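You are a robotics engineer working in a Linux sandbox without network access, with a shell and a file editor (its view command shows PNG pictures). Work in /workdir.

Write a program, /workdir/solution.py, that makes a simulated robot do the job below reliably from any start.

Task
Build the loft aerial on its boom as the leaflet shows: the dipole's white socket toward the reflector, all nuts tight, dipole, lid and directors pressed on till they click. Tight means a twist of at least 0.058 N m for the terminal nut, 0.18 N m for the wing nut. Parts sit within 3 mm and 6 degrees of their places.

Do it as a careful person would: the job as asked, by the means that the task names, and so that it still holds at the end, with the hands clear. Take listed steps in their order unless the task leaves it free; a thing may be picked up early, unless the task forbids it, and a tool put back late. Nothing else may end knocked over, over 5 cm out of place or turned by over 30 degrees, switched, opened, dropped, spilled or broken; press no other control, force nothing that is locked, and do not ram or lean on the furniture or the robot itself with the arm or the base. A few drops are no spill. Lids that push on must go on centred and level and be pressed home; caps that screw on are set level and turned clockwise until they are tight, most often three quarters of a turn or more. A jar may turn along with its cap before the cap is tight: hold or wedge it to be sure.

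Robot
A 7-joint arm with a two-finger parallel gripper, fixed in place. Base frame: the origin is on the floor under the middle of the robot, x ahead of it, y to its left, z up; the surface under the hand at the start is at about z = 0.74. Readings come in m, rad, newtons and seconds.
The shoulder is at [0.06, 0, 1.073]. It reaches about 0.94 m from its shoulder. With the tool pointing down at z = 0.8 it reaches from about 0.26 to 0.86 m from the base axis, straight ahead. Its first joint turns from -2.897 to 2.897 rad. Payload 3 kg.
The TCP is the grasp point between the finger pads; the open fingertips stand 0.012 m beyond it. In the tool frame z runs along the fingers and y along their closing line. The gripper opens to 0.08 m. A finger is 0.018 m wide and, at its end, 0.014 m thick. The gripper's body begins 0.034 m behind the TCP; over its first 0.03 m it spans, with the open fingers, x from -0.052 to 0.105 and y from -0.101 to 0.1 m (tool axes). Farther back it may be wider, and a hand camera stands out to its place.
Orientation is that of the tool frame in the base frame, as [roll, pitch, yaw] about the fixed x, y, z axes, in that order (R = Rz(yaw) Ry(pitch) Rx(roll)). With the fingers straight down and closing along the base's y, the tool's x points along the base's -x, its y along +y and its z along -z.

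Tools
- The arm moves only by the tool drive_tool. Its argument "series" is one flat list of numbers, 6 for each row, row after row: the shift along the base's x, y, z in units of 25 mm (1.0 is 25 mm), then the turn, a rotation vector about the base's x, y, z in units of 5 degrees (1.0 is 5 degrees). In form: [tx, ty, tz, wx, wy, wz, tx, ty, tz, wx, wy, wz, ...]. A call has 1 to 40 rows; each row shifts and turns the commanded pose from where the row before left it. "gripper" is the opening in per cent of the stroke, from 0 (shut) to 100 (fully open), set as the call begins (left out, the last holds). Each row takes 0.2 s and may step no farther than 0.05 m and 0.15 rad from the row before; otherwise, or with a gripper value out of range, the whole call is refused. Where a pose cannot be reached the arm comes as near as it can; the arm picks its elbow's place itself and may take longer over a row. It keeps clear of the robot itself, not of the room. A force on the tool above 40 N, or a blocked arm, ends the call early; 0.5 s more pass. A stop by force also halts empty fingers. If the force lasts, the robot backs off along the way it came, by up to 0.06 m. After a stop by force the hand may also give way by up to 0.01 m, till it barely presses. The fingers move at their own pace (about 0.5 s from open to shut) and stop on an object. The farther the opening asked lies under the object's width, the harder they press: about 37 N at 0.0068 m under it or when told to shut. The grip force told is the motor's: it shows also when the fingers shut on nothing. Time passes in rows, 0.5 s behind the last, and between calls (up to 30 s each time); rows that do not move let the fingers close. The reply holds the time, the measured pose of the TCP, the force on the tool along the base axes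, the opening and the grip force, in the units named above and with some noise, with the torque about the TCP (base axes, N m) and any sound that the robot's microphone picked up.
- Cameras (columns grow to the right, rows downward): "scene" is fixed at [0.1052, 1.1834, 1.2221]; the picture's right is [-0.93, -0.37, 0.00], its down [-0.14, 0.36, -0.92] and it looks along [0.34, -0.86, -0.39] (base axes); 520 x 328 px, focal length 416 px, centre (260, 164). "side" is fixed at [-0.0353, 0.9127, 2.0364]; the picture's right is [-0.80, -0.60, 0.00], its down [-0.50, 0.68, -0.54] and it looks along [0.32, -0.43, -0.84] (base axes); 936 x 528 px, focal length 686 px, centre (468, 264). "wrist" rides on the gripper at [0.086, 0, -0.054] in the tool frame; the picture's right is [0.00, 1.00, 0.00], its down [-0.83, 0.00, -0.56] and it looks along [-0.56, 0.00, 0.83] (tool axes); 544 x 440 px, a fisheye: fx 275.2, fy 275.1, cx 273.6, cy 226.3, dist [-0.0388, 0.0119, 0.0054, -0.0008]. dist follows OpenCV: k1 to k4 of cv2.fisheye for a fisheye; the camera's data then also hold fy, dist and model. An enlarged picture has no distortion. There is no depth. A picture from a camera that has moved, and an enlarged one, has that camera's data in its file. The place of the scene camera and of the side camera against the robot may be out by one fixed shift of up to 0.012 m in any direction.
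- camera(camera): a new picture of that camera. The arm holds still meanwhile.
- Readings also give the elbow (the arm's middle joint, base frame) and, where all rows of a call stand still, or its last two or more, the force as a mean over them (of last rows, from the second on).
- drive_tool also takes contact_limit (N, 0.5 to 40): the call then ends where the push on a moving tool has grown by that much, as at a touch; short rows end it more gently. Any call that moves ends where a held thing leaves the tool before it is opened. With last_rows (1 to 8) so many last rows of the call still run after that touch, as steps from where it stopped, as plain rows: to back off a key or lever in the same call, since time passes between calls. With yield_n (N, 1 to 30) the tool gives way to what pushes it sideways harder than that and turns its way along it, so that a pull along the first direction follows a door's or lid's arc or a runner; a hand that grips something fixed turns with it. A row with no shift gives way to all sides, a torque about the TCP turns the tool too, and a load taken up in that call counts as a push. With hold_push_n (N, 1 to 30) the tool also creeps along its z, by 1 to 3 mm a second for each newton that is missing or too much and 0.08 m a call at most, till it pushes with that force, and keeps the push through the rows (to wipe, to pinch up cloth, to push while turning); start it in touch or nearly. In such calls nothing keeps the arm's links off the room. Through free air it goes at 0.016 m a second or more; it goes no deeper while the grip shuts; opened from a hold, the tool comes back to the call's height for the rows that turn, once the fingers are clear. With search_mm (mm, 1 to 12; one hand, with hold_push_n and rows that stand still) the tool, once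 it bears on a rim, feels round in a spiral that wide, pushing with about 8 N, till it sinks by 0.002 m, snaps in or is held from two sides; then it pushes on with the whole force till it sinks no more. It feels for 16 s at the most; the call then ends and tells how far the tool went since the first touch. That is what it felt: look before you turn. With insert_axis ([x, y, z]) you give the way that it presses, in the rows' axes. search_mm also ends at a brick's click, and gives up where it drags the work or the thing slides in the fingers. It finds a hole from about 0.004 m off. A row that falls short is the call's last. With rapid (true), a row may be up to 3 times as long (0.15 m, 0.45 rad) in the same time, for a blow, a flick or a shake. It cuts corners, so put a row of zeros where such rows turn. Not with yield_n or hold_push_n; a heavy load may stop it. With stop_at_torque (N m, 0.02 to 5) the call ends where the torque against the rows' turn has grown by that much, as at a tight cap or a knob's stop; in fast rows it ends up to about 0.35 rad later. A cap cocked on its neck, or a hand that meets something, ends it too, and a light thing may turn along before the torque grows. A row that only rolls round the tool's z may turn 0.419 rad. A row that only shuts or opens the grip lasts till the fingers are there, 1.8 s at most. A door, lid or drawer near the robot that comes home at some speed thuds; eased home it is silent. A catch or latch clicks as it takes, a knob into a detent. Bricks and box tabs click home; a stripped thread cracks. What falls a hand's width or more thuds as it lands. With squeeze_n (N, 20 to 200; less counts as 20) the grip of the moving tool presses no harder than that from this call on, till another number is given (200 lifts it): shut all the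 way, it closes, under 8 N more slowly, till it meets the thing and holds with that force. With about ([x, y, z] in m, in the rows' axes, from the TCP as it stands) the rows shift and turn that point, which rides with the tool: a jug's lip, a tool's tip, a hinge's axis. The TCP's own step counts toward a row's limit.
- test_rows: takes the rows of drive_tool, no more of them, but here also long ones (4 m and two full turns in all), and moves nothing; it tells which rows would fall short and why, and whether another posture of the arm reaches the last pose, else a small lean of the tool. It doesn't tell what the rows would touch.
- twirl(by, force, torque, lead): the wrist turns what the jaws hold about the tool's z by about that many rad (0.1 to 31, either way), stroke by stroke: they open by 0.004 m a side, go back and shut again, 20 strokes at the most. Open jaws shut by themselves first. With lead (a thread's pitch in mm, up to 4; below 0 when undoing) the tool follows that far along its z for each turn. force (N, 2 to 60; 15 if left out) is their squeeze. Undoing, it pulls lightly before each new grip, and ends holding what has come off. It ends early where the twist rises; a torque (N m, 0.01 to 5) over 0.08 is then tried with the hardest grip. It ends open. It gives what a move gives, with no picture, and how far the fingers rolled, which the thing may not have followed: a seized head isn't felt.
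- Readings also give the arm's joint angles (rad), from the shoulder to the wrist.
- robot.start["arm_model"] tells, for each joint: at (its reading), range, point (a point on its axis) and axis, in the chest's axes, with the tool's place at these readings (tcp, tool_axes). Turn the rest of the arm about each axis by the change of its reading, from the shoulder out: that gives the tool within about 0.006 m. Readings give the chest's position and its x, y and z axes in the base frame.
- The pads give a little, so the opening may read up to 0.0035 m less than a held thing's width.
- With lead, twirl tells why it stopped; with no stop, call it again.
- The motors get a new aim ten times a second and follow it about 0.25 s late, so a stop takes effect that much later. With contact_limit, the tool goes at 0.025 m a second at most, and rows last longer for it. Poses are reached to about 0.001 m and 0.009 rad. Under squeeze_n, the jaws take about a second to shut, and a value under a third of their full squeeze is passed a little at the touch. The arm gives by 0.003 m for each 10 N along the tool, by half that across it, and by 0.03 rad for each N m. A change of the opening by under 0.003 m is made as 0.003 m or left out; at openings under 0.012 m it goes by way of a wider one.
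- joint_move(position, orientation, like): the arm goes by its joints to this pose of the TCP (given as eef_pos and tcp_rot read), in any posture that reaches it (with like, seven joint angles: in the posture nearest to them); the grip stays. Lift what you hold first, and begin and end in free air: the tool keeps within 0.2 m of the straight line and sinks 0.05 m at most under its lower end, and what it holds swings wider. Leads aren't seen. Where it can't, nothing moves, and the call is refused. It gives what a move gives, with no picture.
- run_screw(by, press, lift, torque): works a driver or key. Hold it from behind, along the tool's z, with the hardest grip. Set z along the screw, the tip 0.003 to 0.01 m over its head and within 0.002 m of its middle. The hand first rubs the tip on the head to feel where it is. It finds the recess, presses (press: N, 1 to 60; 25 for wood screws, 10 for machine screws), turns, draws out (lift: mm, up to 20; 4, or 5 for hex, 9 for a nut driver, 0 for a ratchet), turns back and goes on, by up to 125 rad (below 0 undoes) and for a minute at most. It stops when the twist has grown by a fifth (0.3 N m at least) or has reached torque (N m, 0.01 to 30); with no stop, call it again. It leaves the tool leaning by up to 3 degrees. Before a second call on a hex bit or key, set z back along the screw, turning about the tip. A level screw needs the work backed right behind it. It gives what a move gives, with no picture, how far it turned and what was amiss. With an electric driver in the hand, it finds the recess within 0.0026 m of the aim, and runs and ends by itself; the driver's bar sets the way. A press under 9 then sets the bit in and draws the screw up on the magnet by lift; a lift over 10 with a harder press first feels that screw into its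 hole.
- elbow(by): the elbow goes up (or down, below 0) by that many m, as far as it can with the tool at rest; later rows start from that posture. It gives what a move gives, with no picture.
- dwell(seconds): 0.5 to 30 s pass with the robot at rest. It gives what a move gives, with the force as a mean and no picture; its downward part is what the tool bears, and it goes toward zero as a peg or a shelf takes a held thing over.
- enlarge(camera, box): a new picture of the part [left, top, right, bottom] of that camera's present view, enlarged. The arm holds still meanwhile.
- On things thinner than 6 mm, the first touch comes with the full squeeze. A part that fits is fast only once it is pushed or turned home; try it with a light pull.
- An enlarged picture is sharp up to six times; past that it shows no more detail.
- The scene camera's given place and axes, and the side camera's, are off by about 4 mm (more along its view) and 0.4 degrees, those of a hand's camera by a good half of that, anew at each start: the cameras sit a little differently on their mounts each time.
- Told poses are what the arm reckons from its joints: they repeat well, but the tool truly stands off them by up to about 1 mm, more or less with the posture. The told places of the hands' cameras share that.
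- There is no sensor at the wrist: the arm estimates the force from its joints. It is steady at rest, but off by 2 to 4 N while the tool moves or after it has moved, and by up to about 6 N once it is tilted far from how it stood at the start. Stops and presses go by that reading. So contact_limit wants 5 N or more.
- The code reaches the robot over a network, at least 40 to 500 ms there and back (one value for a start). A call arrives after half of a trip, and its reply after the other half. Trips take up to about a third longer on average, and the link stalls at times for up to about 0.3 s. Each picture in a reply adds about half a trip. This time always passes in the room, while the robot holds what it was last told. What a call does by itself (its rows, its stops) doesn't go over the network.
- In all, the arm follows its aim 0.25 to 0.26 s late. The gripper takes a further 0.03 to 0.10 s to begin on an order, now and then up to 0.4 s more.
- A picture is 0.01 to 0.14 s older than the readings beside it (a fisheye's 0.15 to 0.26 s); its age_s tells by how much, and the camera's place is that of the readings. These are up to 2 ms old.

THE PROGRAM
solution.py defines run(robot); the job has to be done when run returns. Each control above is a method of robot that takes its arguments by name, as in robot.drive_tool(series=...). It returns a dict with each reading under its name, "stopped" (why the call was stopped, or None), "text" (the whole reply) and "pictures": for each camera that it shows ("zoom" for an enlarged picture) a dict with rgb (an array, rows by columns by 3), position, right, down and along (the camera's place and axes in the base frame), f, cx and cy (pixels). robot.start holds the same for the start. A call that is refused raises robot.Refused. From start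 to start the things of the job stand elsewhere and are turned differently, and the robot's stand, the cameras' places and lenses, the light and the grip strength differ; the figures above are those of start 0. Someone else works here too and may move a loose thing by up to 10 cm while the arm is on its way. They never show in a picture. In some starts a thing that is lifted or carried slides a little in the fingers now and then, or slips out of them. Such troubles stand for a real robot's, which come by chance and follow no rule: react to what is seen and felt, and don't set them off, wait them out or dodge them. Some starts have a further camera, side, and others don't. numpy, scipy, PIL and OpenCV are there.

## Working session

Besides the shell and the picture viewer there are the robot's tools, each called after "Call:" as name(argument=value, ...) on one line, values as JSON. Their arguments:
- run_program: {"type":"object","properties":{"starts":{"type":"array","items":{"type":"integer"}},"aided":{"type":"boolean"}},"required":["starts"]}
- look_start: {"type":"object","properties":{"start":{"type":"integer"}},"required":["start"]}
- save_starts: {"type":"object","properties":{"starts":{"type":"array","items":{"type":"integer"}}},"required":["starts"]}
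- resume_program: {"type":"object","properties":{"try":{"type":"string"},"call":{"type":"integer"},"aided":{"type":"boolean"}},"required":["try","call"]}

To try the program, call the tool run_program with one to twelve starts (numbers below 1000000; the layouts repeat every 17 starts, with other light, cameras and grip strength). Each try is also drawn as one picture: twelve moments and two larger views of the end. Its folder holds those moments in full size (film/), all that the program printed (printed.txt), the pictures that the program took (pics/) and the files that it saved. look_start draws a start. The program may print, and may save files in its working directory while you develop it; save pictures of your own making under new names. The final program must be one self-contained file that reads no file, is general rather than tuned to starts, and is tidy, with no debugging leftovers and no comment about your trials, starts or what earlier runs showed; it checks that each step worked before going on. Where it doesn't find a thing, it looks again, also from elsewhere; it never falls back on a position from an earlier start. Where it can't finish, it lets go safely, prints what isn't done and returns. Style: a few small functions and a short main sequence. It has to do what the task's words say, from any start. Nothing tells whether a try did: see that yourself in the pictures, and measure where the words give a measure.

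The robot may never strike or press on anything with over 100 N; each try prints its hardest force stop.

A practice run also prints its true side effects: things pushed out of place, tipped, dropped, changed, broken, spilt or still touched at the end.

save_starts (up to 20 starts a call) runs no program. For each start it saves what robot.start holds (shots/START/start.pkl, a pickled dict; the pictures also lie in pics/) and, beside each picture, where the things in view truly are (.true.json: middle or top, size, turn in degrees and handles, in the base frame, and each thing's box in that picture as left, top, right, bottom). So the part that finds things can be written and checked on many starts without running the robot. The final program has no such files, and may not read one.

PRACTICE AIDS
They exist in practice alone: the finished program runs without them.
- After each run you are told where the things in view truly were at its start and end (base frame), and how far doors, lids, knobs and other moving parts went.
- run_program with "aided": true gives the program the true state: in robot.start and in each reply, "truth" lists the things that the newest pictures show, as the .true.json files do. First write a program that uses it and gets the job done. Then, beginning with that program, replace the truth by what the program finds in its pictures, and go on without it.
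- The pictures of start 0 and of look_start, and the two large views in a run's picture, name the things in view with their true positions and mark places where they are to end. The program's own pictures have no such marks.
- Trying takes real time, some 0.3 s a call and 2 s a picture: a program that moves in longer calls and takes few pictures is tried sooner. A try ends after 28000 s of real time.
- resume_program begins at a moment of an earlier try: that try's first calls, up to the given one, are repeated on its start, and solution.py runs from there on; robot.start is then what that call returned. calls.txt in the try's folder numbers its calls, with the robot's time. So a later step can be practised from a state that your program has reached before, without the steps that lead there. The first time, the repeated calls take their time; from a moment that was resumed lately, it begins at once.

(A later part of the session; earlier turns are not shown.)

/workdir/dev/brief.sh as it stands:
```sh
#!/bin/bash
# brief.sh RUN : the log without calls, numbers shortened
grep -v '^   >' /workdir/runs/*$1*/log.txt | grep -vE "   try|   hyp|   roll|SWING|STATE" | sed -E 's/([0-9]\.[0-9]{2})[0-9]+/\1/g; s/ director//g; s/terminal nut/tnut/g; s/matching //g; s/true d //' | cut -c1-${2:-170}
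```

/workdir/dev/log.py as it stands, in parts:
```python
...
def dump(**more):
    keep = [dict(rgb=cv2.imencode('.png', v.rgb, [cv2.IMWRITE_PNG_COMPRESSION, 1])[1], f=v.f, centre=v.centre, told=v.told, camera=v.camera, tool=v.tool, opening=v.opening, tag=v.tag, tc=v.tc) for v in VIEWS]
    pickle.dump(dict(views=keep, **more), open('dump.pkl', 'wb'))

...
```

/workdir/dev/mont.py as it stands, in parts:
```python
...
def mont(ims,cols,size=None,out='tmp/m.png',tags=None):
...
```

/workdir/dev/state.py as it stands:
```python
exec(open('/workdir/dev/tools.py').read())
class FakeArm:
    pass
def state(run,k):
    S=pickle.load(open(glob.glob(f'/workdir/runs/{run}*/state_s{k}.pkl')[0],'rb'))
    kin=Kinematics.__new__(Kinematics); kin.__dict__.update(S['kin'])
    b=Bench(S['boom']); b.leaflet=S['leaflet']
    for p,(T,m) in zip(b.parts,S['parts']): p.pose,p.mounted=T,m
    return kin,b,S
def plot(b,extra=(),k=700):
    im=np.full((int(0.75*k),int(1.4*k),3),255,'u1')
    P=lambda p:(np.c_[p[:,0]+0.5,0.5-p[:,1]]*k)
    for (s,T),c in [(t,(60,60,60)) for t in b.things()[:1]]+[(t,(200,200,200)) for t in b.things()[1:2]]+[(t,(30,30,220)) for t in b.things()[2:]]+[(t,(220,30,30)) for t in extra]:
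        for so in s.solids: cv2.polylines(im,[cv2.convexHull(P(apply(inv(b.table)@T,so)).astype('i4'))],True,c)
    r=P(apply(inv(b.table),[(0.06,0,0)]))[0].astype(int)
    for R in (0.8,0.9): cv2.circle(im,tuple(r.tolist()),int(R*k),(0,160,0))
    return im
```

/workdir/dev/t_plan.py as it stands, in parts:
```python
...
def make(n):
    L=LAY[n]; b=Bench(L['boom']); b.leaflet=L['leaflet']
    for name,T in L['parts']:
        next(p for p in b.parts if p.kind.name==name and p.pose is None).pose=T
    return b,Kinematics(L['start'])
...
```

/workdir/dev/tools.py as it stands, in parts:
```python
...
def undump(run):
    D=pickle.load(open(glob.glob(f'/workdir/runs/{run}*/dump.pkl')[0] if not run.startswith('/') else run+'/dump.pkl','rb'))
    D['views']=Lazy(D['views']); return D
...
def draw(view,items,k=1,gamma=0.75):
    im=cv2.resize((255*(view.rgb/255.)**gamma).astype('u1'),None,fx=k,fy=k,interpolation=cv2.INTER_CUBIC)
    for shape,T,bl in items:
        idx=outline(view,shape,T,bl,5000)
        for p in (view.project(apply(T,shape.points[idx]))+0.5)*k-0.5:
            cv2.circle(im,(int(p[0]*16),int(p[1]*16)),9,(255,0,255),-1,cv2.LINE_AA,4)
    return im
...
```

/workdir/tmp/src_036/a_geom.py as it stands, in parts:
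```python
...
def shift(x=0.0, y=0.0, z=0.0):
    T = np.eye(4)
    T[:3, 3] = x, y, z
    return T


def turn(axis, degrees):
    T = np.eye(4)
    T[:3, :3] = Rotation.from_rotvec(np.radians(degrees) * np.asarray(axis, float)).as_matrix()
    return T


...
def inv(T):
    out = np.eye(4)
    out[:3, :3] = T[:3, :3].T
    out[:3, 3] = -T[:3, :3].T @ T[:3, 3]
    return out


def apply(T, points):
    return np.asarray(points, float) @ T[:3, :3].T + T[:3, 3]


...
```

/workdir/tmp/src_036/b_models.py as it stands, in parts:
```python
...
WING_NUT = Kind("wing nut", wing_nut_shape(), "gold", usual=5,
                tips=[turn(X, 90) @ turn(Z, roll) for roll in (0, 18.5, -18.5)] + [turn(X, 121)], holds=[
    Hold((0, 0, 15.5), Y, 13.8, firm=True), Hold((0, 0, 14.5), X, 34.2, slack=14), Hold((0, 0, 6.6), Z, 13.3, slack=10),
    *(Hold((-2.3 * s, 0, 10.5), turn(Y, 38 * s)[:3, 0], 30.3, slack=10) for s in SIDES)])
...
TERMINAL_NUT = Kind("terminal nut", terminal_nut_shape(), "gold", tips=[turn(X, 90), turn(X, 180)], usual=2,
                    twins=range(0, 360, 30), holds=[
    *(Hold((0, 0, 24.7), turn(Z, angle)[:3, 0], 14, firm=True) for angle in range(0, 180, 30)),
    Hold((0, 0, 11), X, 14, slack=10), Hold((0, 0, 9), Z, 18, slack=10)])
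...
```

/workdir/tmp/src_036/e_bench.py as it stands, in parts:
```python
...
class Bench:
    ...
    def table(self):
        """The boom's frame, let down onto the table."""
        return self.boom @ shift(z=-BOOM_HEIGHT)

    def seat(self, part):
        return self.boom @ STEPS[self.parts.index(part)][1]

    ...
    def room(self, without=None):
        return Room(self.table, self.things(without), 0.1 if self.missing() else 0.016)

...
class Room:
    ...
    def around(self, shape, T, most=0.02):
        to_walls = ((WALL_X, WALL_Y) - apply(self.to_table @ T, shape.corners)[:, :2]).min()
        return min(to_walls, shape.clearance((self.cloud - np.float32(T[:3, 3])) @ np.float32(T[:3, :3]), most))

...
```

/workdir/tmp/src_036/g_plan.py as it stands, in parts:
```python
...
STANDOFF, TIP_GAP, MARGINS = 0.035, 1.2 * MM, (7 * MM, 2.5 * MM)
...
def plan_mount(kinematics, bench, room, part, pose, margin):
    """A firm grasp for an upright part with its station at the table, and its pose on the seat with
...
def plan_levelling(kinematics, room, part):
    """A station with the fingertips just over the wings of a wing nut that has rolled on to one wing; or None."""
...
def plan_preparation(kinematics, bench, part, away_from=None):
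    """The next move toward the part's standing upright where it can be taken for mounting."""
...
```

```bash
cd /workdir && dev/brief.sh 037_start252 220 | sed -n 18,134p | grep -E "STEP|tnut|FORGET|TROUBLE|PREP" | cut -c1-190; cat > tmp/a.py <<'E'
exec(open('/workdir/dev/state.py').read())
ims=[]
for run,k in (('037_start248',0),('037_start248',1),('037_start252',2),('037_start252',3)):
    kin,b,S=state(run,k); im=plot(b,k=1400)[300:900,400:1500]; ims.append(im)
    for p in b.parts:
        if p.kind in (WING_NUT,TERMINAL_NUT) and p.pose is not None: print(run,k,p.kind.name,apply(inv(b.table),p.middle).round(3),(inv(b.table)@p.pose)[:3,2].round(2), np.linalg.norm(p.middle[:2]).round(3))
mont(ims,2,800)
E
python3 tmp/a.py
```

```text
==== STEP 0 reflector t 78.4
PREP wing nut hold 4 twist 0.0 margin 0.00 lean -30.0 -30.0 to [0.65, -0.04] tilt [90.0, 90.0]
locate 21 tnut as tnut True q 0.89 sight 0.99 edges 0.89 moved 2.06 up 0.0  [[-1.1, -0.9, 0.4] tilt 90 yaw -59.0 vs -58.9]
PREP tnut hold 6 twist 0.0 margin 0.00 lean -18.0 -18.0 to [0.69, -0.08] tilt [90.0, 90.0]
TROUBLE the tnut is not where it was
found tnut 0.81 0.92 0.75 [[-0.7, -0.2, 0.4] tilt 90 yaw -51.0 vs -57.4]
locate 24 tnut as tnut True q 0.90 sight 0.99 edges 0.88 moved 0.10 up 0.0  [[-0.8, -0.3, 0.4] tilt 90 yaw -51.0 vs -50.5]
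PREP yellow hold 2 twist 0 margin 0.00 lean -48.0 34.0 to [0.55, 0.10] tilt [90.0, 0.0]
locate 28 tnut as tnut True q 0.90 sight 0.99 edges 0.87 moved 0.12 up 0.0  [[-0.8, -0.2, 0.4] tilt 90 yaw -51.0 vs -50.2]
PREP blue hold 2 twist 0.0 margin 0.00 lean -18.0 -18.0 to [0.69, -0.09] tilt [90.0, 90.0]
locate 32 tnut as tnut True q 0.88 sight 0.99 edges 0.86 moved 0.24 up 0.0  [[-0.7, -0.4, 0.4] tilt 90 yaw -51.0 vs -50.5]
PREP dipole hold 0 twist 0.0 margin 0.00 lean 0.0 0.0 to [0.11, 0.13] tilt [0.0, 0.0]
==== STEP 1 wing nut t 462.1
locate 40 tnut as tnut True q 0.91 sight 0.99 edges 0.88 moved 0.08 up 0.0  [[-0.7, -0.3, 0.4] tilt 90 yaw -51.0 vs -50.6]
TROUBLE the hand cannot get at the tnut
found tnut 0.83 0.99 0.77 [[-0.5, -1.0, 0.4] tilt 90 yaw -51.0 vs -50.5]
locate 42 tnut as tnut True q 0.88 sight 0.99 edges 0.87 moved 0.79 up 0.0  [[-0.8, -0.3, 0.4] tilt 90 yaw -51.0 vs -50.6]
TROUBLE the hand cannot get at the tnut
found tnut 0.83 0.99 0.85 [[-0.6, -0.8, 0.4] tilt 90 yaw -51.0 vs -49.1]
locate 44 tnut as tnut True q 0.89 sight 0.99 edges 0.87 moved 0.74 up 0.0  [[-0.7, -0.1, 0.4] tilt 90 yaw -51.0 vs -50.4]
TROUBLE the hand cannot get at the tnut
found tnut 0.83 0.99 0.89 [[-0.6, -1.0, 0.4] tilt 90 yaw -51.0 vs -50.6]
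locate 46 tnut as tnut True q 0.89 sight 0.99 edges 0.89 moved 0.63 up 0.0  [[-0.5, -0.4, 0.4] tilt 90 yaw -51.0 vs -50.6]
TROUBLE the hand cannot get at the tnut
found tnut 0.83 0.99 0.84 [[-0.8, -0.9, 0.4] tilt 90 yaw -51.0 vs -51.0]
PREP wing nut hold 1 twist 0 margin 0.00 lean 34.0 -51.5 to [0.73, 0.00] tilt [121.0, 0.0]
==== STEP 2 dipole t 841.6
locate 54 tnut as tnut True q 0.91 sight 0.99 edges 0.88 moved 0.53 up 0.0  [[-0.9, -0.4, 0.4] tilt 90 yaw -51.0 vs -50.4]
TROUBLE the hand cannot get at the tnut
found tnut 0.82 0.99 0.80 [[-0.8, -0.8, 0.4] tilt 90 yaw -51.0 vs -50.6]
locate 56 tnut as tnut True q 0.91 sight 0.99 edges 0.88 moved 0.43 up 0.0  [[-0.8, -0.4, 0.4] tilt 90 yaw -51.0 vs -50.4]
TROUBLE the hand cannot get at the tnut
found tnut 0.82 0.99 0.84 [[-0.3, -0.9, 0.4] tilt 90 yaw -51.0 vs -50.4]
locate 58 tnut as tnut True q 0.90 sight 0.99 edges 0.88 moved 0.75 up 0.0  [[-0.7, -0.3, 0.4] tilt 90 yaw -51.0 vs -50.2]
TROUBLE the hand cannot get at the tnut
found tnut 0.84 0.99 0.84 [[-0.5, -0.5, 0.4] tilt 90 yaw -51.0 vs -50.9]
locate 60 tnut as tnut True q 0.88 sight 0.99 edges 0.88 moved 0.31 up 0.0  [[-0.8, -0.2, 0.4] tilt 90 yaw -51.0 vs -50.5]
TROUBLE the hand cannot get at the tnut
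found tnut 0.83 0.99 0.92 [[-0.5, -0.8, 0.4] tilt 90 yaw -51.0 vs -51.1]
==== STEP 3 board t 968.5
037_start248 0 wing nut [ 0.232 -0.035  0.007] [0.42 0.91 0.  ] 0.502
037_start248 0 terminal nut [ 0.5   -0.182  0.007] [-0.26  0.96  0.  ] 0.365
037_start248 0 terminal nut [ 0.296 -0.04   0.007] [-0.74 -0.67  0.  ] 0.484
037_start248 1 wing nut [ 0.287 -0.01   0.007] [0.82 0.57 0.  ] 0.515
037_start248 1 terminal nut [ 0.557 -0.095  0.009] [0. 0. 1.] 0.467
037_start248 1 terminal nut [0.557 0.166 0.007] [-0.34  0.94  0.  ] 0.713
037_start252 2 wing nut [0.    0.    0.091] [0. 0. 1.] 0.65
037_start252 2 terminal nut [0.285 0.001 0.007] [-0.1  -0.99  0.  ] 0.57
037_start252 2 terminal nut [ 0.413 -0.151  0.007] [0.27 0.96 0.  ] 0.429
037_start252 3 wing nut [0.    0.    0.091] [0. 0. 1.] 0.65
037_start252 3 terminal nut [0.285 0.001 0.007] [-0.11 -0.99  0.  ] 0.57
037_start252 3 terminal nut [ 0.413 -0.151  0.007] [0.31 0.95 0.  ] 0.43
```

View /workdir/tmp/m.png

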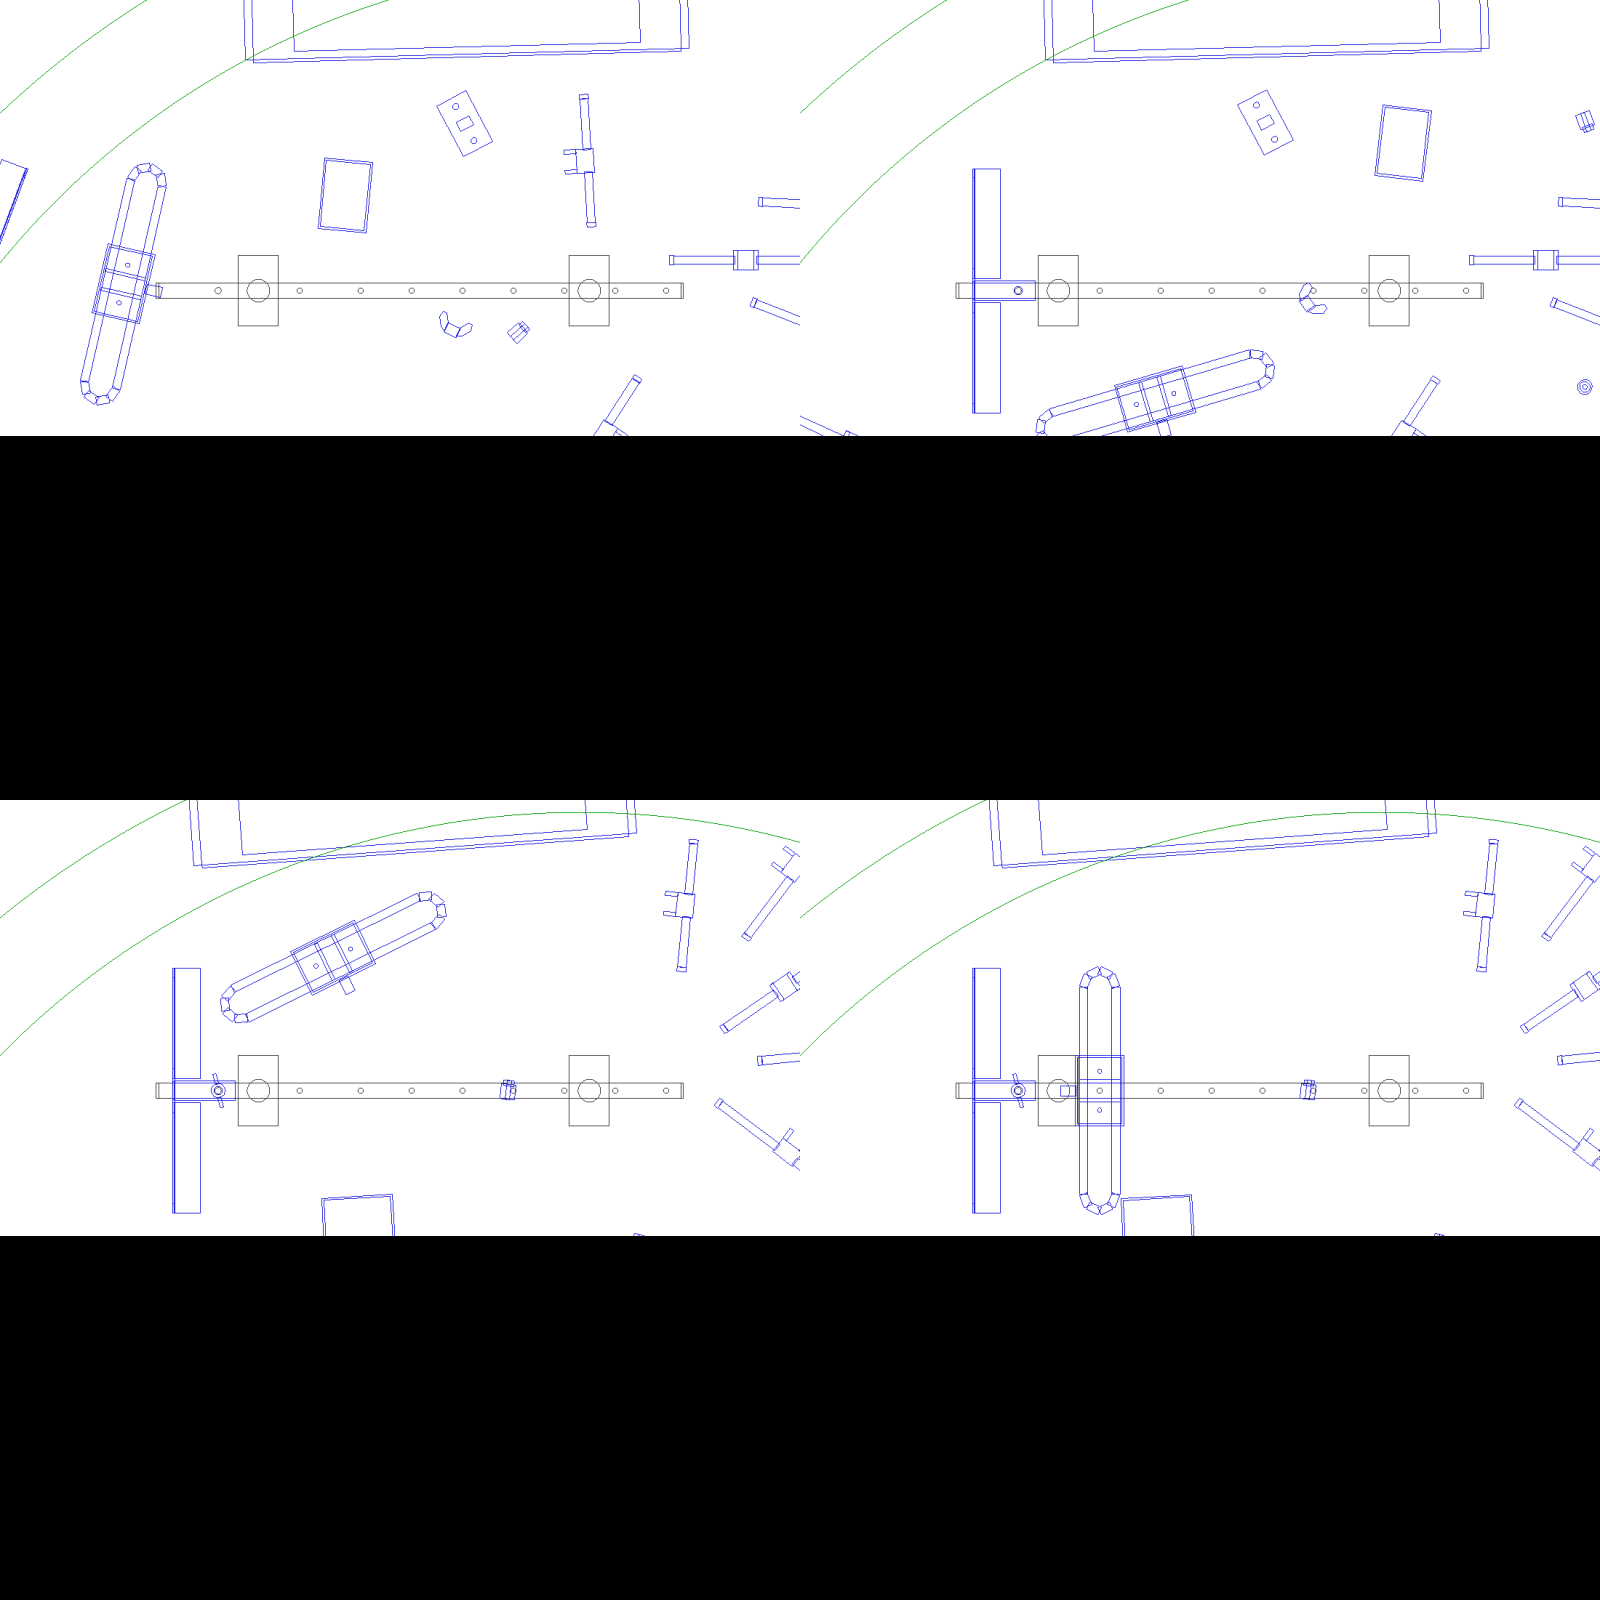

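```bash
cd /workdir && dev/brief.sh 037_start246 200 | grep -A32 "STEP 9" | cut -c1-200; echo ------; dev/brief.sh 037_start251 200 | grep -m1 -B4 -A26 "left the tool"
```

```text
==== STEP 9 yellow t 1750.0
locate 97 yellow as yellow True q 0.74 sight 0.99 edges 0.95 moved 0.64 up 0.0  [[-1.9, 0.2, 0.5] tilt 90 yaw 168.0 vs 168.3]
PREP yellow hold 2 twist 0 margin 0.00 lean 34.0 -52.0 to [0.57, 0.02] tilt [90.0, 0.0]
standoff 98 0.91 [0.47, 0.02, 0.0] 0.14 [[-1.4, 0.2, 0.5] tilt 90 yaw 168.0 vs 168.5]
gripped 23.5 23.8 [-0.07, -0.10, -0.26]
down [-0.19, -1.16, 0.69]
locate 99 yellow as yellow True q 0.74 sight 0.99 edges 0.94 moved 1.30 up 1.0  [[1.5, 0.5, 0.9] tilt 0 yaw -11.0 vs 168.8]
MOUNT yellow hold 0 margin 0.00 q7 0.21
standoff 100 0.95 [-2.02, 0.36, 0.0] 0.03 [[-0.5, 0.9, 0.9] tilt 0 yaw -11.0 vs 168.7]
gripped 19.4 19.8 [0.51, 0.00, 0.03]
TROUBLE a move fell short (stopped in row 14: the held thing left the tool)
survey 101 missing ['yellow']
survey 102 missing ['yellow']
found yellow 0.52 0.99 0.68 [[-8.8, 10.6, -16.8] tilt 34 yaw -47.0 vs 120.1]
survey 103 missing []
locate 104 yellow as yellow False q 0.20 sight 0.95 edges 0.0 moved 17.80 up 1.0  [[8.1, 8.9, -22.1] tilt 34 yaw -47.0 vs 125.0]
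survey 105 missing ['yellow']
survey 106 missing ['yellow']
survey 107 missing ['yellow']
found yellow 0.54 0.94 0.81 [[0.5, -2.9, -20.1] tilt 34 yaw -47.0 vs 132.3]
survey 108 missing []
locate 109 yellow as yellow False q 0.30 sight 0.99 edges 0.0 moved 27.50 up 0.0  [[-24.9, 5.6, -26.5] tilt 34 yaw -47.0 vs -55.0]
survey 110 missing ['yellow']
survey 111 missing ['yellow']
survey 112 missing ['yellow']
survey 113 missing ['yellow']
survey 114 missing ['yellow']
survey 115 missing ['yellow']
survey 116 missing ['yellow']
survey 117 missing ['yellow']
survey 118 missing ['yellow']
survey 119 missing ['yellow']
survey 120 missing ['yellow']
------
locate 27 red as red True q 0.74 sight 0.96 edges 0.94 moved 0.72 up 0.0  [[-0.5, 0.8, 0.5] tilt 90 yaw 34.0 vs 34.4]
PREP red hold 28 twist 0.0 margin 0.00 lean -30.0 -30.0 to [-0.12, -0.09] tilt [90.0, 90.0]
standoff 28 0.96 [-0.63, 2.34, 0.0] 0.06 [[-1.2, 3.2, 0.5] tilt 90 yaw 34.0 vs 34.5]
gripped 6.7 8.0 [-0.50, -0.47, -0.75]
TROUBLE a move fell short (stopped in row 15: the held thing left the tool)
found red 0.77 0.72 0.84 [[-0.1, -6.0, -19.8] tilt 31 yaw -91.0 vs 86.9]
survey 29 missing []
locate 30 red as red False q 0.48 sight 0.81 edges 0.0 moved 19.64 up 0.0  [[7.5, 9.3, -29.5] tilt 31 yaw -91.0 vs -90.0]
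found red 0.64 0.83 0.78 [[-8.6, 2.4, -25.1] tilt 31 yaw -91.0 vs 90.5]
survey 31 missing []
locate 32 red as red False q 1.00 sight 0.23 edges 0.0 moved 61.68 up 0.0  [[46.8, -24.4, -29.5] tilt 31 yaw -91.0 vs 12.5]
found red 0.59 0.80 0.80 [[-8.0, 1.8, -25.1] tilt 31 yaw -91.0 vs 90.3]
survey 33 missing []
locate 34 red as red True q 0.73 sight 0.84 edges 0.52 moved 1.19 up 1.0  [[-8.8, 0.9, -25.1] tilt 31 yaw -91.0 vs 88.9]
PREP red hold 0 twist 0.0 margin 0.00 lean 0.0 0.0 to [0.55, 0.02] tilt [0.0, 0.0]
standoff 35 0.21 [0.15, 0.64, 0.0] 0.19 [[-8.6, 1.5, -25.1] tilt 31 yaw -91.0 vs 89.1]
TROUBLE the red is not where it was
found red 0.61 0.80 0.78 [[-7.9, 1.3, -25.1] tilt 31 yaw -91.0 vs 90.2]
survey 36 missing []
locate 37 red as red False q 0.74 sight 0.71 edges 0.42 moved 9.27 up 1.0  [[1.3, 0.2, -25.1] tilt 31 yaw -91.0 vs 87.5]
found red 0.61 0.80 0.78 [[-7.8, 1.0, -25.1] tilt 31 yaw -91.0 vs 90.0]
survey 38 missing []
locate 39 red as red False q 0.36 sight 0.94 edges 0.0 moved 24.57 up 0.0  [[-15.4, 23.9, -29.5] tilt 31 yaw -91.0 vs -75.0]
found red 0.65 0.80 0.75 [[-7.8, 1.0, -25.1] tilt 31 yaw -91.0 vs 90.6]
survey 40 missing []
locate 41 red as red True q 0.70 sight 0.82 edges 0.54 moved 0.96 up 1.0  [[-7.3, 0.1, -25.1] tilt 31 yaw -91.0 vs 89.2]
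PREP red hold 1 twist 0.0 margin 0.00 lean 0.0 0.0 to [0.55, 0.02] tilt [0.0, 0.0]
standoff 42 0.18 [-1.77, 1.02, 0.0] 0.92 [[-9.1, 1.2, -25.1] tilt 31 yaw -91.0 vs 90.2]
TROUBLE the red is not where it was
found red 0.63 0.80 0.76 [[-8.0, 1.4, -25.1] tilt 31 yaw -91.0 vs 90.8]
survey 43 missing []
```

```bash
cd /workdir && cat > tmp/a.py <<'E'
exec(open('/workdir/dev/state.py').read())
A=undump('037_start246')['views']; B=undump('037_start251')['views']
mont([draw(v,[]) for v in (A[103],A[104],A[109],B[29],B[30],B[34])],3,520)
E
python3 tmp/a.py; dev/brief.sh 037_start246 200 | grep -B3 -A6 "out of reach" | head -40;  dev/brief.sh 037_start246 200 | grep -B5 -A6 "row 25"
```

```text
down [0.86, 0.64, 2.62]
locate 71 red as red True q 0.71 sight 0.99 edges 0.93 moved 1.41 up 0.0  [[-0.3, -0.4, 0.5] tilt 90 yaw 40.0 vs 36.7]
PREP red hold 2 twist 0 margin 0.00 lean 34.0 -52.0 to [0.61, 0.14] tilt [90.0, 0.0]
TROUBLE a move fell short (out of reach)
found red 0.76 0.99 0.93 [[-0.3, 0.9, 0.5] tilt 90 yaw 40.0 vs 34.7]
survey 72 missing []
locate 73 red as red True q 0.75 sight 0.99 edges 0.87 moved 0.50 up 0.0  [[-0.6, 1.4, 0.5] tilt 90 yaw 40.0 vs 36.2]
PREP red hold 2 twist 0 margin 0.00 lean 34.0 -52.0 to [0.61, 0.14] tilt [90.0, 0.0]
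TROUBLE a move fell short (out of reach)
found red 0.75 0.99 0.87 [[-0.8, 1.1, 0.5] tilt 90 yaw 40.0 vs 34.8]
survey 74 missing []
locate 75 red as red True q 0.74 sight 0.99 edges 0.87 moved 0.32 up 0.0  [[-0.6, 1.3, 0.5] tilt 90 yaw 40.0 vs 36.2]
PREP red hold 4 twist 0.0 margin 0.00 lean 0.0 0.0 to [0.55, 0.10] tilt [90.0, 90.0]
standoff 76 0.80 [0.61, 0.08, 0.0] 0.10 [[0.0, 1.4, 0.5] tilt 90 yaw 40.0 vs 36.1]
gripped 23.8 23.8 [-0.11, 0.15, 0.13]
down [-0.75, -0.21, 0.19]
locate 79 red as red True q 0.56 sight 0.99 edges 0.90 moved 2.44 up 1.0  [[-0.4, 0.5, 0.9] tilt 0 yaw -102.0 vs 77.3]
MOUNT red hold 1 margin 0.00 q7 -2.70
standoff 80 0.89 [-0.68, -0.79, 0.0] 0.38 [[-1.1, -0.3, 0.9] tilt 0 yaw -102.0 vs 77.7]
gripped 18.6 19.8 [-0.18, -0.09, 0.33]
TROUBLE a move fell short (stopped in row 25: the held thing left the tool)
found red 0.67 0.90 0.76 [[-0.4, -0.4, 0.5] tilt 90 yaw -91.0 vs -91.7]
survey 81 missing []
locate 82 red as red True q 0.66 sight 0.99 edges 0.88 moved 0.83 up 0.0  [[-0.2, 0.4, 0.5] tilt 90 yaw -91.0 vs -91.4]
PREP red hold 12 twist 0.0 margin 0.00 lean -18.0 -18.0 to [-0.18, -0.07] tilt [90.0, 90.0]
standoff 83 0.92 [-1.90, -0.96, 0.0] 0.53 [[-2.1, -0.6, 0.5] tilt 90 yaw -91.0 vs -90.8]
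gripped 6.4 8.0 [0.29, 0.48, 1.24]
```

View /workdir/tmp/m.png

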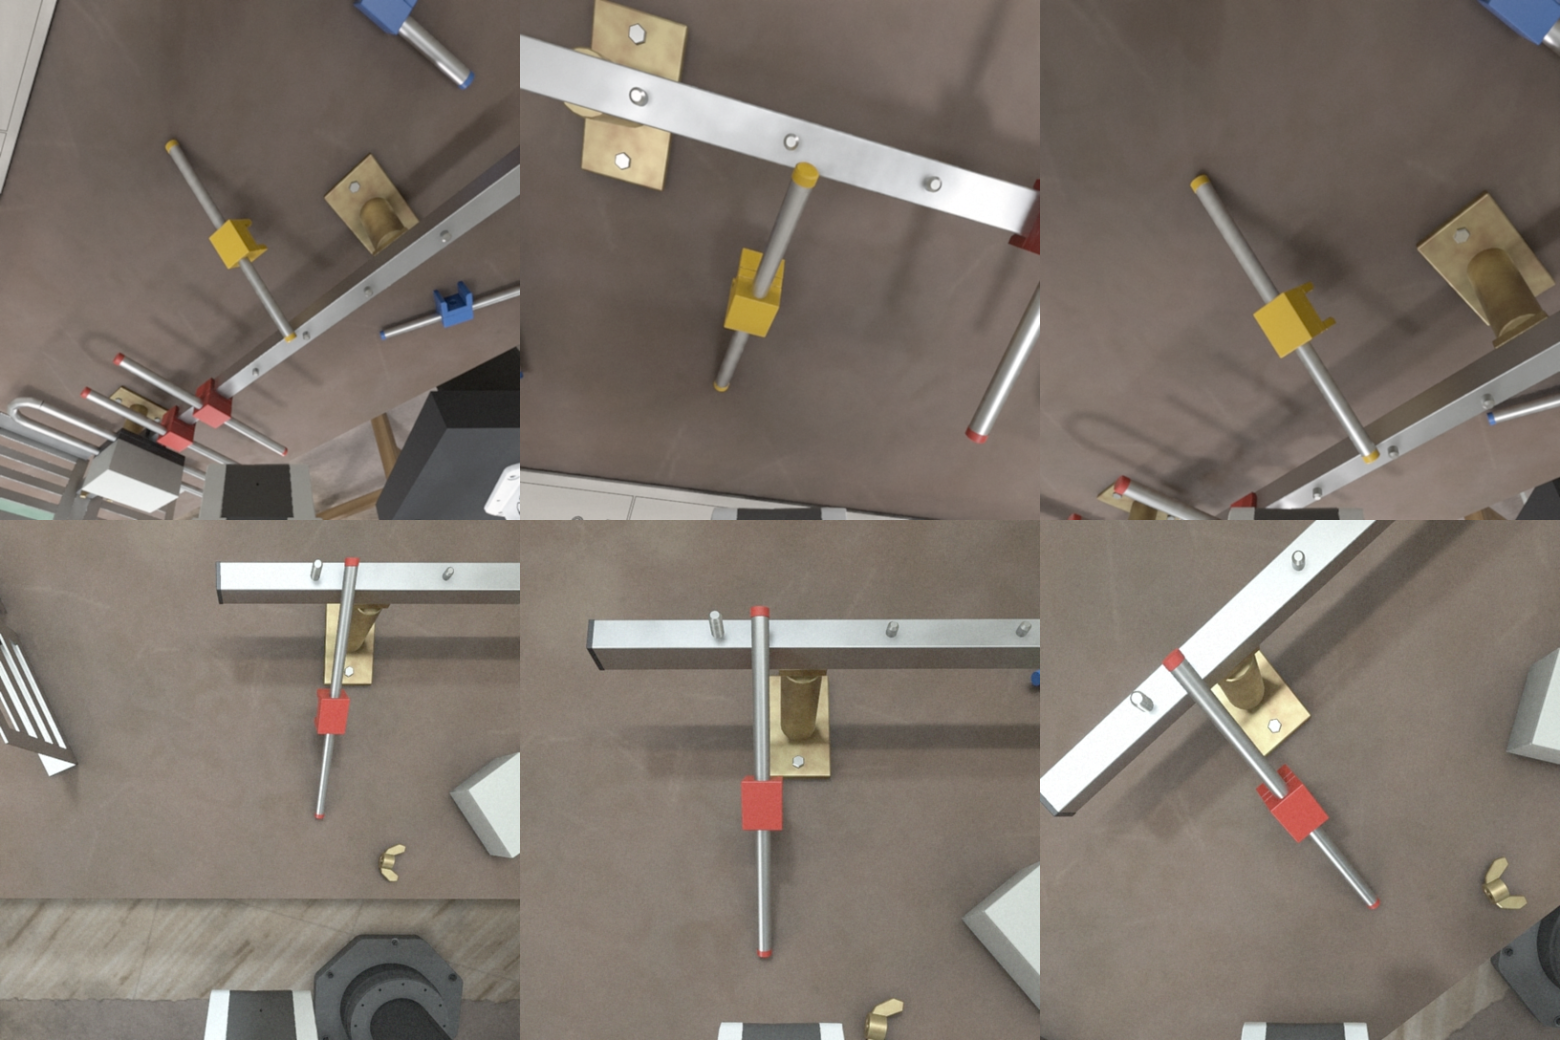

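```bash
cd /workdir && cat dev/t_dist.py dev/inject.py; cat > tmp/a.py <<'E'
exec(open('/workdir/dev/state.py').read())
A=undump('037_start246')['views']
print(len(A), [A[i].rgb.shape for i in (101,102,104)], [A[i].f for i in (101,102,104)])
E
python3 tmp/a.py
```

```text
# how often a part that is moved just before its pick-up is left without a plan
exec(open('/workdir/dev/t_plan.py').read().split("if __name__")[0])
import collections
N=collections.Counter(); FAILS=[]
def moved(b,p,rng):
    for _ in range(100):
        a=rng.uniform(0,2*np.pi); d=rng.uniform(0.04,0.1); T=about_middle(p.kind,p.pose,np.r_[d*np.cos(a),d*np.sin(a),0,0,0,rng.normal(0,0.5)])
        q=apply(inv(b.table)@T,p.shape.corners)
        if b.room(p).around(p.shape,T)>0.01 and q[:,1].min()>-0.21 and q[:,1].max()<0.3 and np.linalg.norm(T[:2,3])<max(0.86,np.linalg.norm(p.pose[:2,3])): return T
    return p.pose
def finish(kin,b,p,out):
    for _ in range(7):
        if any(plan_mount(kin,b,b.room(p),p,p.pose,mg) for mg in MARGINS): return True
        if not prep(kin,b,p,out,''): return False
    return False
def trial(kin,b,p,rng,n):
    keep=[o.pose for o in b.parts]; p.pose=moved(b,p,rng); start=[(o.pose,o.mounted) for o in b.parts]; where=apply(inv(b.table),p.middle)[:2].round(3); up=upright(p.pose)
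    ok=finish(kin,b,p,[]); N[p.kind.name.split()[-1],ok]+=1
    if not ok: print(n,b.parts.index(p),p.kind.name,where,'up',up,'r',np.linalg.norm(start[b.parts.index(p)][0][:2,3]).round(2),flush=True); FAILS.append((n,b.parts.index(p),start))
    for o,T in zip(b.parts,keep): o.pose=T
for n in eval(sys.argv[1]):
    b,kin=make(n%17); rng=np.random.default_rng(n)
    for k,p in enumerate(b.parts):
        for o in b.parts[k+1:]:
            for _ in range(2):
                if k in (0,2,7) and not stays_in_reach(kin,b,o): prep(kin,b,o,[],'')
        trial(kin,b,p,rng,n)
        was=p.pose; finish(kin,b,p,[])
        if p.pose is not was: trial(kin,b,p,rng,n)
        p.pose=b.seat(p); p.mounted=True
print(sorted(N.items()))
pickle.dump(FAILS,open(sys.argv[2],'wb'))
_carry, DROPPED, _do2 = carry, set(), do_step
INJECT, LAST_STEP = (REFLECTOR, DIPOLE, BOARD, LID), 6
def carry(arm, bench, part, goal, posture):
    if part.kind in INJECT and part.kind not in DROPPED:
        DROPPED.add(part.kind); rng = np.random.default_rng(int(arm.reading['time'] * 10))
        room, load = bench.room(part), (part.shape, inv(part.grasp.tool))
        bodies = [(hand_shape(80), np.eye(4)), load]
        for _, move in itertools.islice(places([room], part, part.pose, part.middle, 0.02), 0, 3000, 7):
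            T = shift(z=rng.uniform(0.05, 0.11)) @ move @ part.pose @ part.grasp.tool
            T = pointing_down(T[:3, 3], heading(T[:3, 1]) - 90, rng.choice((-50, -35, 35, 45))) @ turn(Z, rng.uniform(-30, 30))
            if apply(room.to_table, T[:3, 3])[1] < -0.11 or min(room.over_table(s, T @ h) for s, h in bodies) < 0.02 or not room.passable(bodies, [T, shift(z=0.05) @ T, shift(z=0.1) @ T], 0.015): continue
            for i, q in reachable(arm.kinematics, room, [T]):
                travel(arm, room, T, q, [load]); arm.grip(0.08); arm.move(shift(z=0.05) @ arm.aim); arm.grip(0)
                raise Trouble('INJECTED drop of ' + part.kind.name)
    return _carry(arm, bench, part, goal, posture)
def do_step(arm, bench, part):
    if bench.parts.index(part) <= LAST_STEP and part.kind is not TERMINAL_NUT: _do2(arm, bench, part)
496 [(544, 544, 3), (544, 544, 3), (544, 544, 3)] [375.2, 375.2, 497.9]
```

```bash
cd /workdir && cat > dev/t_under.py <<'E'
# parts put at random near or under the boom, with what is mounted before them: is there a first move?
exec(open('/workdir/dev/t_plan.py').read().split("if __name__")[0])
import collections
N=collections.Counter(); FAILS=[]; t0=time.time()
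steps=eval(sys.argv[2])
for n in eval(sys.argv[1]):
    rng=np.random.default_rng(n)
    for k in steps:
        b,kin=make(n%17); p=b.parts[k]
        for o in b.parts[:k]: o.pose=b.seat(o); o.mounted=True
        for o in b.parts[k+1:]: o.pose=b.seat(o)@shift(z=3)
        for _ in range(200):
            rest=p.kind.rests[rng.integers(p.kind.usual)] if p.kind is not WING_NUT else p.kind.rests[rng.integers(1,5)]
            T=b.table@shift(rng.uniform(-0.1,0.5),rng.uniform(-0.04,0.04))@turn(Z,rng.uniform(0,360))@rest
            if b.room(p).around(p.shape,T)>0.004: break
        p.pose=T
        ok=bool(any(plan_mount(kin,b,b.room(p),p,p.pose,mg) for mg in MARGINS) or plan_levelling(kin,b.room(p),p) or plan_preparation(kin,b,p))
        N[k,ok]+=1
        if not ok:
            L=inv(b.table)@T; print(n,k,p.kind.name,apply(inv(b.table),p.middle)[:2].round(3),'z',L[:3,2].round(2),'y',L[:3,1].round(2),'r',np.linalg.norm(T[:2,3]).round(2),flush=True); FAILS.append((n,k,T))
print(sorted(N.items()),round(time.time()-t0))
pickle.dump(FAILS,open(sys.argv[3],'wb'))
E
(OMP_NUM_THREADS=1 timeout 560 python3 dev/t_under.py "range(34)" "[1,4]" tmp/u0.pkl > tmp/p0.txt 2>&1 &  OMP_NUM_THREADS=1 timeout 560 python3 dev/t_under.py "range(17)" "[2,3,6,7,10,13]" tmp/u1.pkl > tmp/p1.txt 2>&1; wait); cat tmp/p0.txt tmp/p1.txt
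```

```text
0 1 wing nut [0.226 0.035] z [-0.78 -0.34 -0.52] y [-0.47 -0.21  0.86] r 0.51
1 4 terminal nut [ 0.087 -0.006] z [-0.88 -0.47  0.  ] y [0. 0. 1.] r 0.61
2 1 wing nut [0.079 0.025] z [ 0.47 -0.72 -0.52] y [ 0.28 -0.43  0.86] r 0.65
3 1 wing nut [-0.044 -0.005] z [0.13 0.99 0.  ] y [-0. -0.  1.] r 0.59
3 4 terminal nut [ 0.21  -0.006] z [0. 0. 1.] y [ 0.52 -0.85  0.  ] r 0.52
4 4 terminal nut [ 0.264 -0.01 ] z [-0.95 -0.32  0.  ] y [0. 0. 1.] r 0.57
5 1 wing nut [-0.068 -0.009] z [ 0.47  0.72 -0.52] y [0.28 0.43 0.86] r 0.68
5 4 terminal nut [-0.071  0.04 ] z [0. 0. 1.] y [ 0.82 -0.58  0.  ] r 0.72
6 1 wing nut [ 0.106 -0.01 ] z [0.71 0.7  0.  ] y [ 0.22 -0.23  0.95] r 0.58
7 4 terminal nut [0.08 0.03] z [ 0.03 -1.    0.  ] y [-0.  0.  1.] r 0.56
8 4 terminal nut [ 0.422 -0.009] z [0. 0. 1.] y [-0.38 -0.92  0.  ] r 0.57
9 1 wing nut [0.33  0.033] z [-0.66 -0.55 -0.52] y [-0.4  -0.33  0.86] r 0.56
10 1 wing nut [ 0.208 -0.029] z [-0.8   0.32 -0.52] y [-0.48  0.19  0.86] r 0.51
10 4 terminal nut [0.155 0.037] z [0. 0. 1.] y [0.89 0.46 0.  ] r 0.6
11 4 terminal nut [-0.011  0.034] z [0. 0. 1.] y [-0.43  0.9   0.  ] r 0.51
12 4 terminal nut [ 0.11  -0.022] z [0. 0. 1.] y [ 0.88 -0.48  0.  ] r 0.5
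13 1 wing nut [0.413 0.025] z [ 0.85  0.06 -0.52] y [0.51 0.04 0.86] r 0.74
13 4 terminal nut [-0.054  0.036] z [-0.66  0.76  0.  ] y [ 0. -0.  1.] r 0.85
15 4 terminal nut [0.174 0.038] z [0. 0. 1.] y [0.98 0.2  0.  ] r 0.67
16 1 wing nut [ 0.158 -0.032] z [0.82 0.58 0.  ] y [-0.18  0.26  0.95] r 0.5
17 1 wing nut [-0.003  0.005] z [0.74 0.68 0.  ] y [-0.21  0.23  0.95] r 0.63
18 4 terminal nut [ 0.185 -0.03 ] z [0.92 0.39 0.  ] y [-0. -0.  1.] r 0.55
19 4 terminal nut [0.086 0.017] z [0. 0. 1.] y [0.98 0.19 0.  ] r 0.63
20 4 terminal nut [ 0.146 -0.034] z [0. 0. 1.] y [-0.58  0.81  0.  ] r 0.5
21 1 wing nut [0.264 0.017] z [ 0.53 -0.85  0.  ] y [-0.27 -0.17  0.95] r 0.6
22 4 terminal nut [-0.069  0.004] z [0. 0. 1.] y [ 0.63 -0.78  0.  ] r 0.69
24 1 wing nut [0.143 0.006] z [-0.04  1.    0.  ] y [0.32 0.01 0.95] r 0.52
26 1 wing nut [ 0.233 -0.026] z [-0.04  1.    0.  ] y [-0.32 -0.01  0.95] r 0.49
26 4 terminal nut [0.105 0.037] z [0. 0. 1.] y [ 0.12 -0.99  0.  ] r 0.59
27 1 wing nut [ 0.088 -0.03 ] z [0.89 0.45 0.  ] y [-0. -0.  1.] r 0.56
28 4 terminal nut [-0.07  -0.014] z [-0.7  -0.71  0.  ] y [0. 0. 1.] r 0.47
29 1 wing nut [0.204 0.002] z [ 0.85  0.08 -0.52] y [0.51 0.05 0.86] r 0.52
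29 4 terminal nut [-0.022 -0.038] z [0. 0. 1.] y [-0.62 -0.79  0.  ] r 0.52
30 4 terminal nut [0.139 0.007] z [1. 0. 0.] y [-0. -0.  1.] r 0.76
31 1 wing nut [-0.059  0.014] z [0.17 0.99 0.  ] y [-0.31  0.05  0.95] r 0.69
32 1 wing nut [ 0.243 -0.01 ] z [ 0.77  0.38 -0.52] y [0.46 0.23 0.86] r 0.6
33 1 wing nut [0.241 0.033] z [ 0.86  0.02 -0.52] y [0.51 0.01 0.86] r 0.51
[((1, False), 18), ((1, True), 16), ((4, False), 19), ((4, True), 15)] 34
0 10 yellow director [ 0.225 -0.016] z [0. 0. 1.] y [-0.47 -0.88  0.  ] r 0.47
1 13 blue director [ 0.21  -0.031] z [-0.71 -0.7   0.  ] y [ 0.7  -0.71  0.  ] r 0.55
2 6 lid [ 0.135 -0.025] z [0. 0. 1.] y [-0.82 -0.57  0.  ] r 0.57
2 13 blue director [0.21  0.007] z [0. 0. 1.] y [0.76 0.65 0.  ] r 0.59
3 3 matching board [ 0.187 -0.027] z [0. 0. 1.] y [ 1.  -0.1  0. ] r 0.5
3 6 lid [-0.032 -0.009] z [0. 0. 1.] y [ 0.1  -0.99  0.  ] r 0.59
3 13 blue director [0.088 0.031] z [0. 0. 1.] y [ 0.51 -0.86  0.  ] r 0.58
4 3 matching board [-0.051  0.009] z [0. 0. 1.] y [-0.7  -0.71  0.  ] r 0.71
4 10 yellow director [-0.02 -0.  ] z [-1.    0.04  0.  ] y [-0.04 -1.    0.  ] r 0.69
5 6 lid [0.161 0.038] z [0. 0. 1.] y [0.6 0.8 0. ] r 0.63
5 7 red director [ 0.135 -0.001] z [-0.44 -0.9   0.  ] y [ 0.9  -0.44  0.  ] r 0.6
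6 3 matching board [0.125 0.039] z [0. 0. 1.] y [ 0.74 -0.67  0.  ] r 0.63
6 10 yellow director [0.159 0.01 ] z [0.72 0.69 0.  ] y [-0.69  0.72  0.  ] r 0.59
6 13 blue director [0.198 0.021] z [-0.97 -0.25  0.  ] y [ 0.25 -0.97  0.  ] r 0.6
7 6 lid [ 0.181 -0.016] z [0. 0. 1.] y [-0.98 -0.18  0.  ] r 0.52
8 3 matching board [ 0.187 -0.021] z [0. 0. 1.] y [-1.   -0.04  0.  ] r 0.56
8 6 lid [ 0.154 -0.02 ] z [0. 0. 1.] y [ 0.54 -0.84  0.  ] r 0.57
8 7 red director [ 0.123 -0.017] z [0.99 0.11 0.  ] y [-0.11  0.99  0.  ] r 0.59
8 10 yellow director [ 0.137 -0.009] z [0. 0. 1.] y [ 0.67 -0.74  0.  ] r 0.59
8 13 blue director [0.171 0.009] z [0. 0. 1.] y [-0.99  0.17  0.  ] r 0.6
9 3 matching board [ 0.162 -0.001] z [0. 0. 1.] y [-0.4   0.92  0.  ] r 0.54
9 10 yellow director [0.122 0.008] z [-0.99  0.14  0.  ] y [-0.14 -0.99  0.  ] r 0.56
10 10 yellow director [ 0.264 -0.013] z [-0.43 -0.9   0.  ] y [ 0.9  -0.43  0.  ] r 0.52
10 13 blue director [ 0.174 -0.005] z [-0.89 -0.45  0.  ] y [ 0.45 -0.89  0.  ] r 0.55
11 3 matching board [-0.058 -0.03 ] z [0. 0. 1.] y [0.32 0.95 0.  ] r 0.45
11 13 blue director [ 0.18  -0.018] z [0. 0. 1.] y [-0.5   0.87  0.  ] r 0.48
12 3 matching board [ 0.172 -0.003] z [0. 0. 1.] y [0.44 0.9  0.  ] r 0.52
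12 10 yellow director [ 0.145 -0.022] z [0. 0. 1.] y [0.96 0.27 0.  ] r 0.5
12 13 blue director [ 0.26  -0.006] z [-0.45  0.89  0.  ] y [-0.89 -0.45  0.  ] r 0.52
13 6 lid [-0.051 -0.005] z [0. 0. 1.] y [0.91 0.41 0.  ] r 0.83
13 7 red director [ 0.211 -0.031] z [ 0.39 -0.92  0.  ] y [0.92 0.39 0.  ] r 0.71
13 10 yellow director [ 0.199 -0.02 ] z [0. 0. 1.] y [0.99 0.17 0.  ] r 0.72
13 13 blue director [0.223 0.019] z [0. 0. 1.] y [0.05 1.   0.  ] r 0.75
14 6 lid [ 0.204 -0.022] z [0. 0. 1.] y [ 0.81 -0.59  0.  ] r 0.56
14 7 red director [ 0.231 -0.006] z [-0.49 -0.87  0.  ] y [ 0.87 -0.49  0.  ] r 0.57
15 3 matching board [-0.073  0.006] z [0. 0. 1.] y [-0.79  0.61  0.  ] r 0.79
15 10 yellow director [ 0.134 -0.021] z [-0.98 -0.21  0.  ] y [ 0.21 -0.98  0.  ] r 0.64
15 13 blue director [0.099 0.033] z [-0.98  0.2   0.  ] y [-0.2  -0.98  0.  ] r 0.7
16 3 matching board [0.109 0.01 ] z [0. 0. 1.] y [-0.14  0.99  0.  ] r 0.56
16 13 blue director [0.148 0.014] z [0. 0. 1.] y [ 0.49 -0.87  0.  ] r 0.54
[((2, True), 17), ((3, False), 9), ((3, True), 8), ((6, False), 7), ((6, True), 10), ((7, False), 4), ((7, True), 13), ((10, False), 9), ((10, True), 8), ((13, False), 11), ((13, True), 6)] 86
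```

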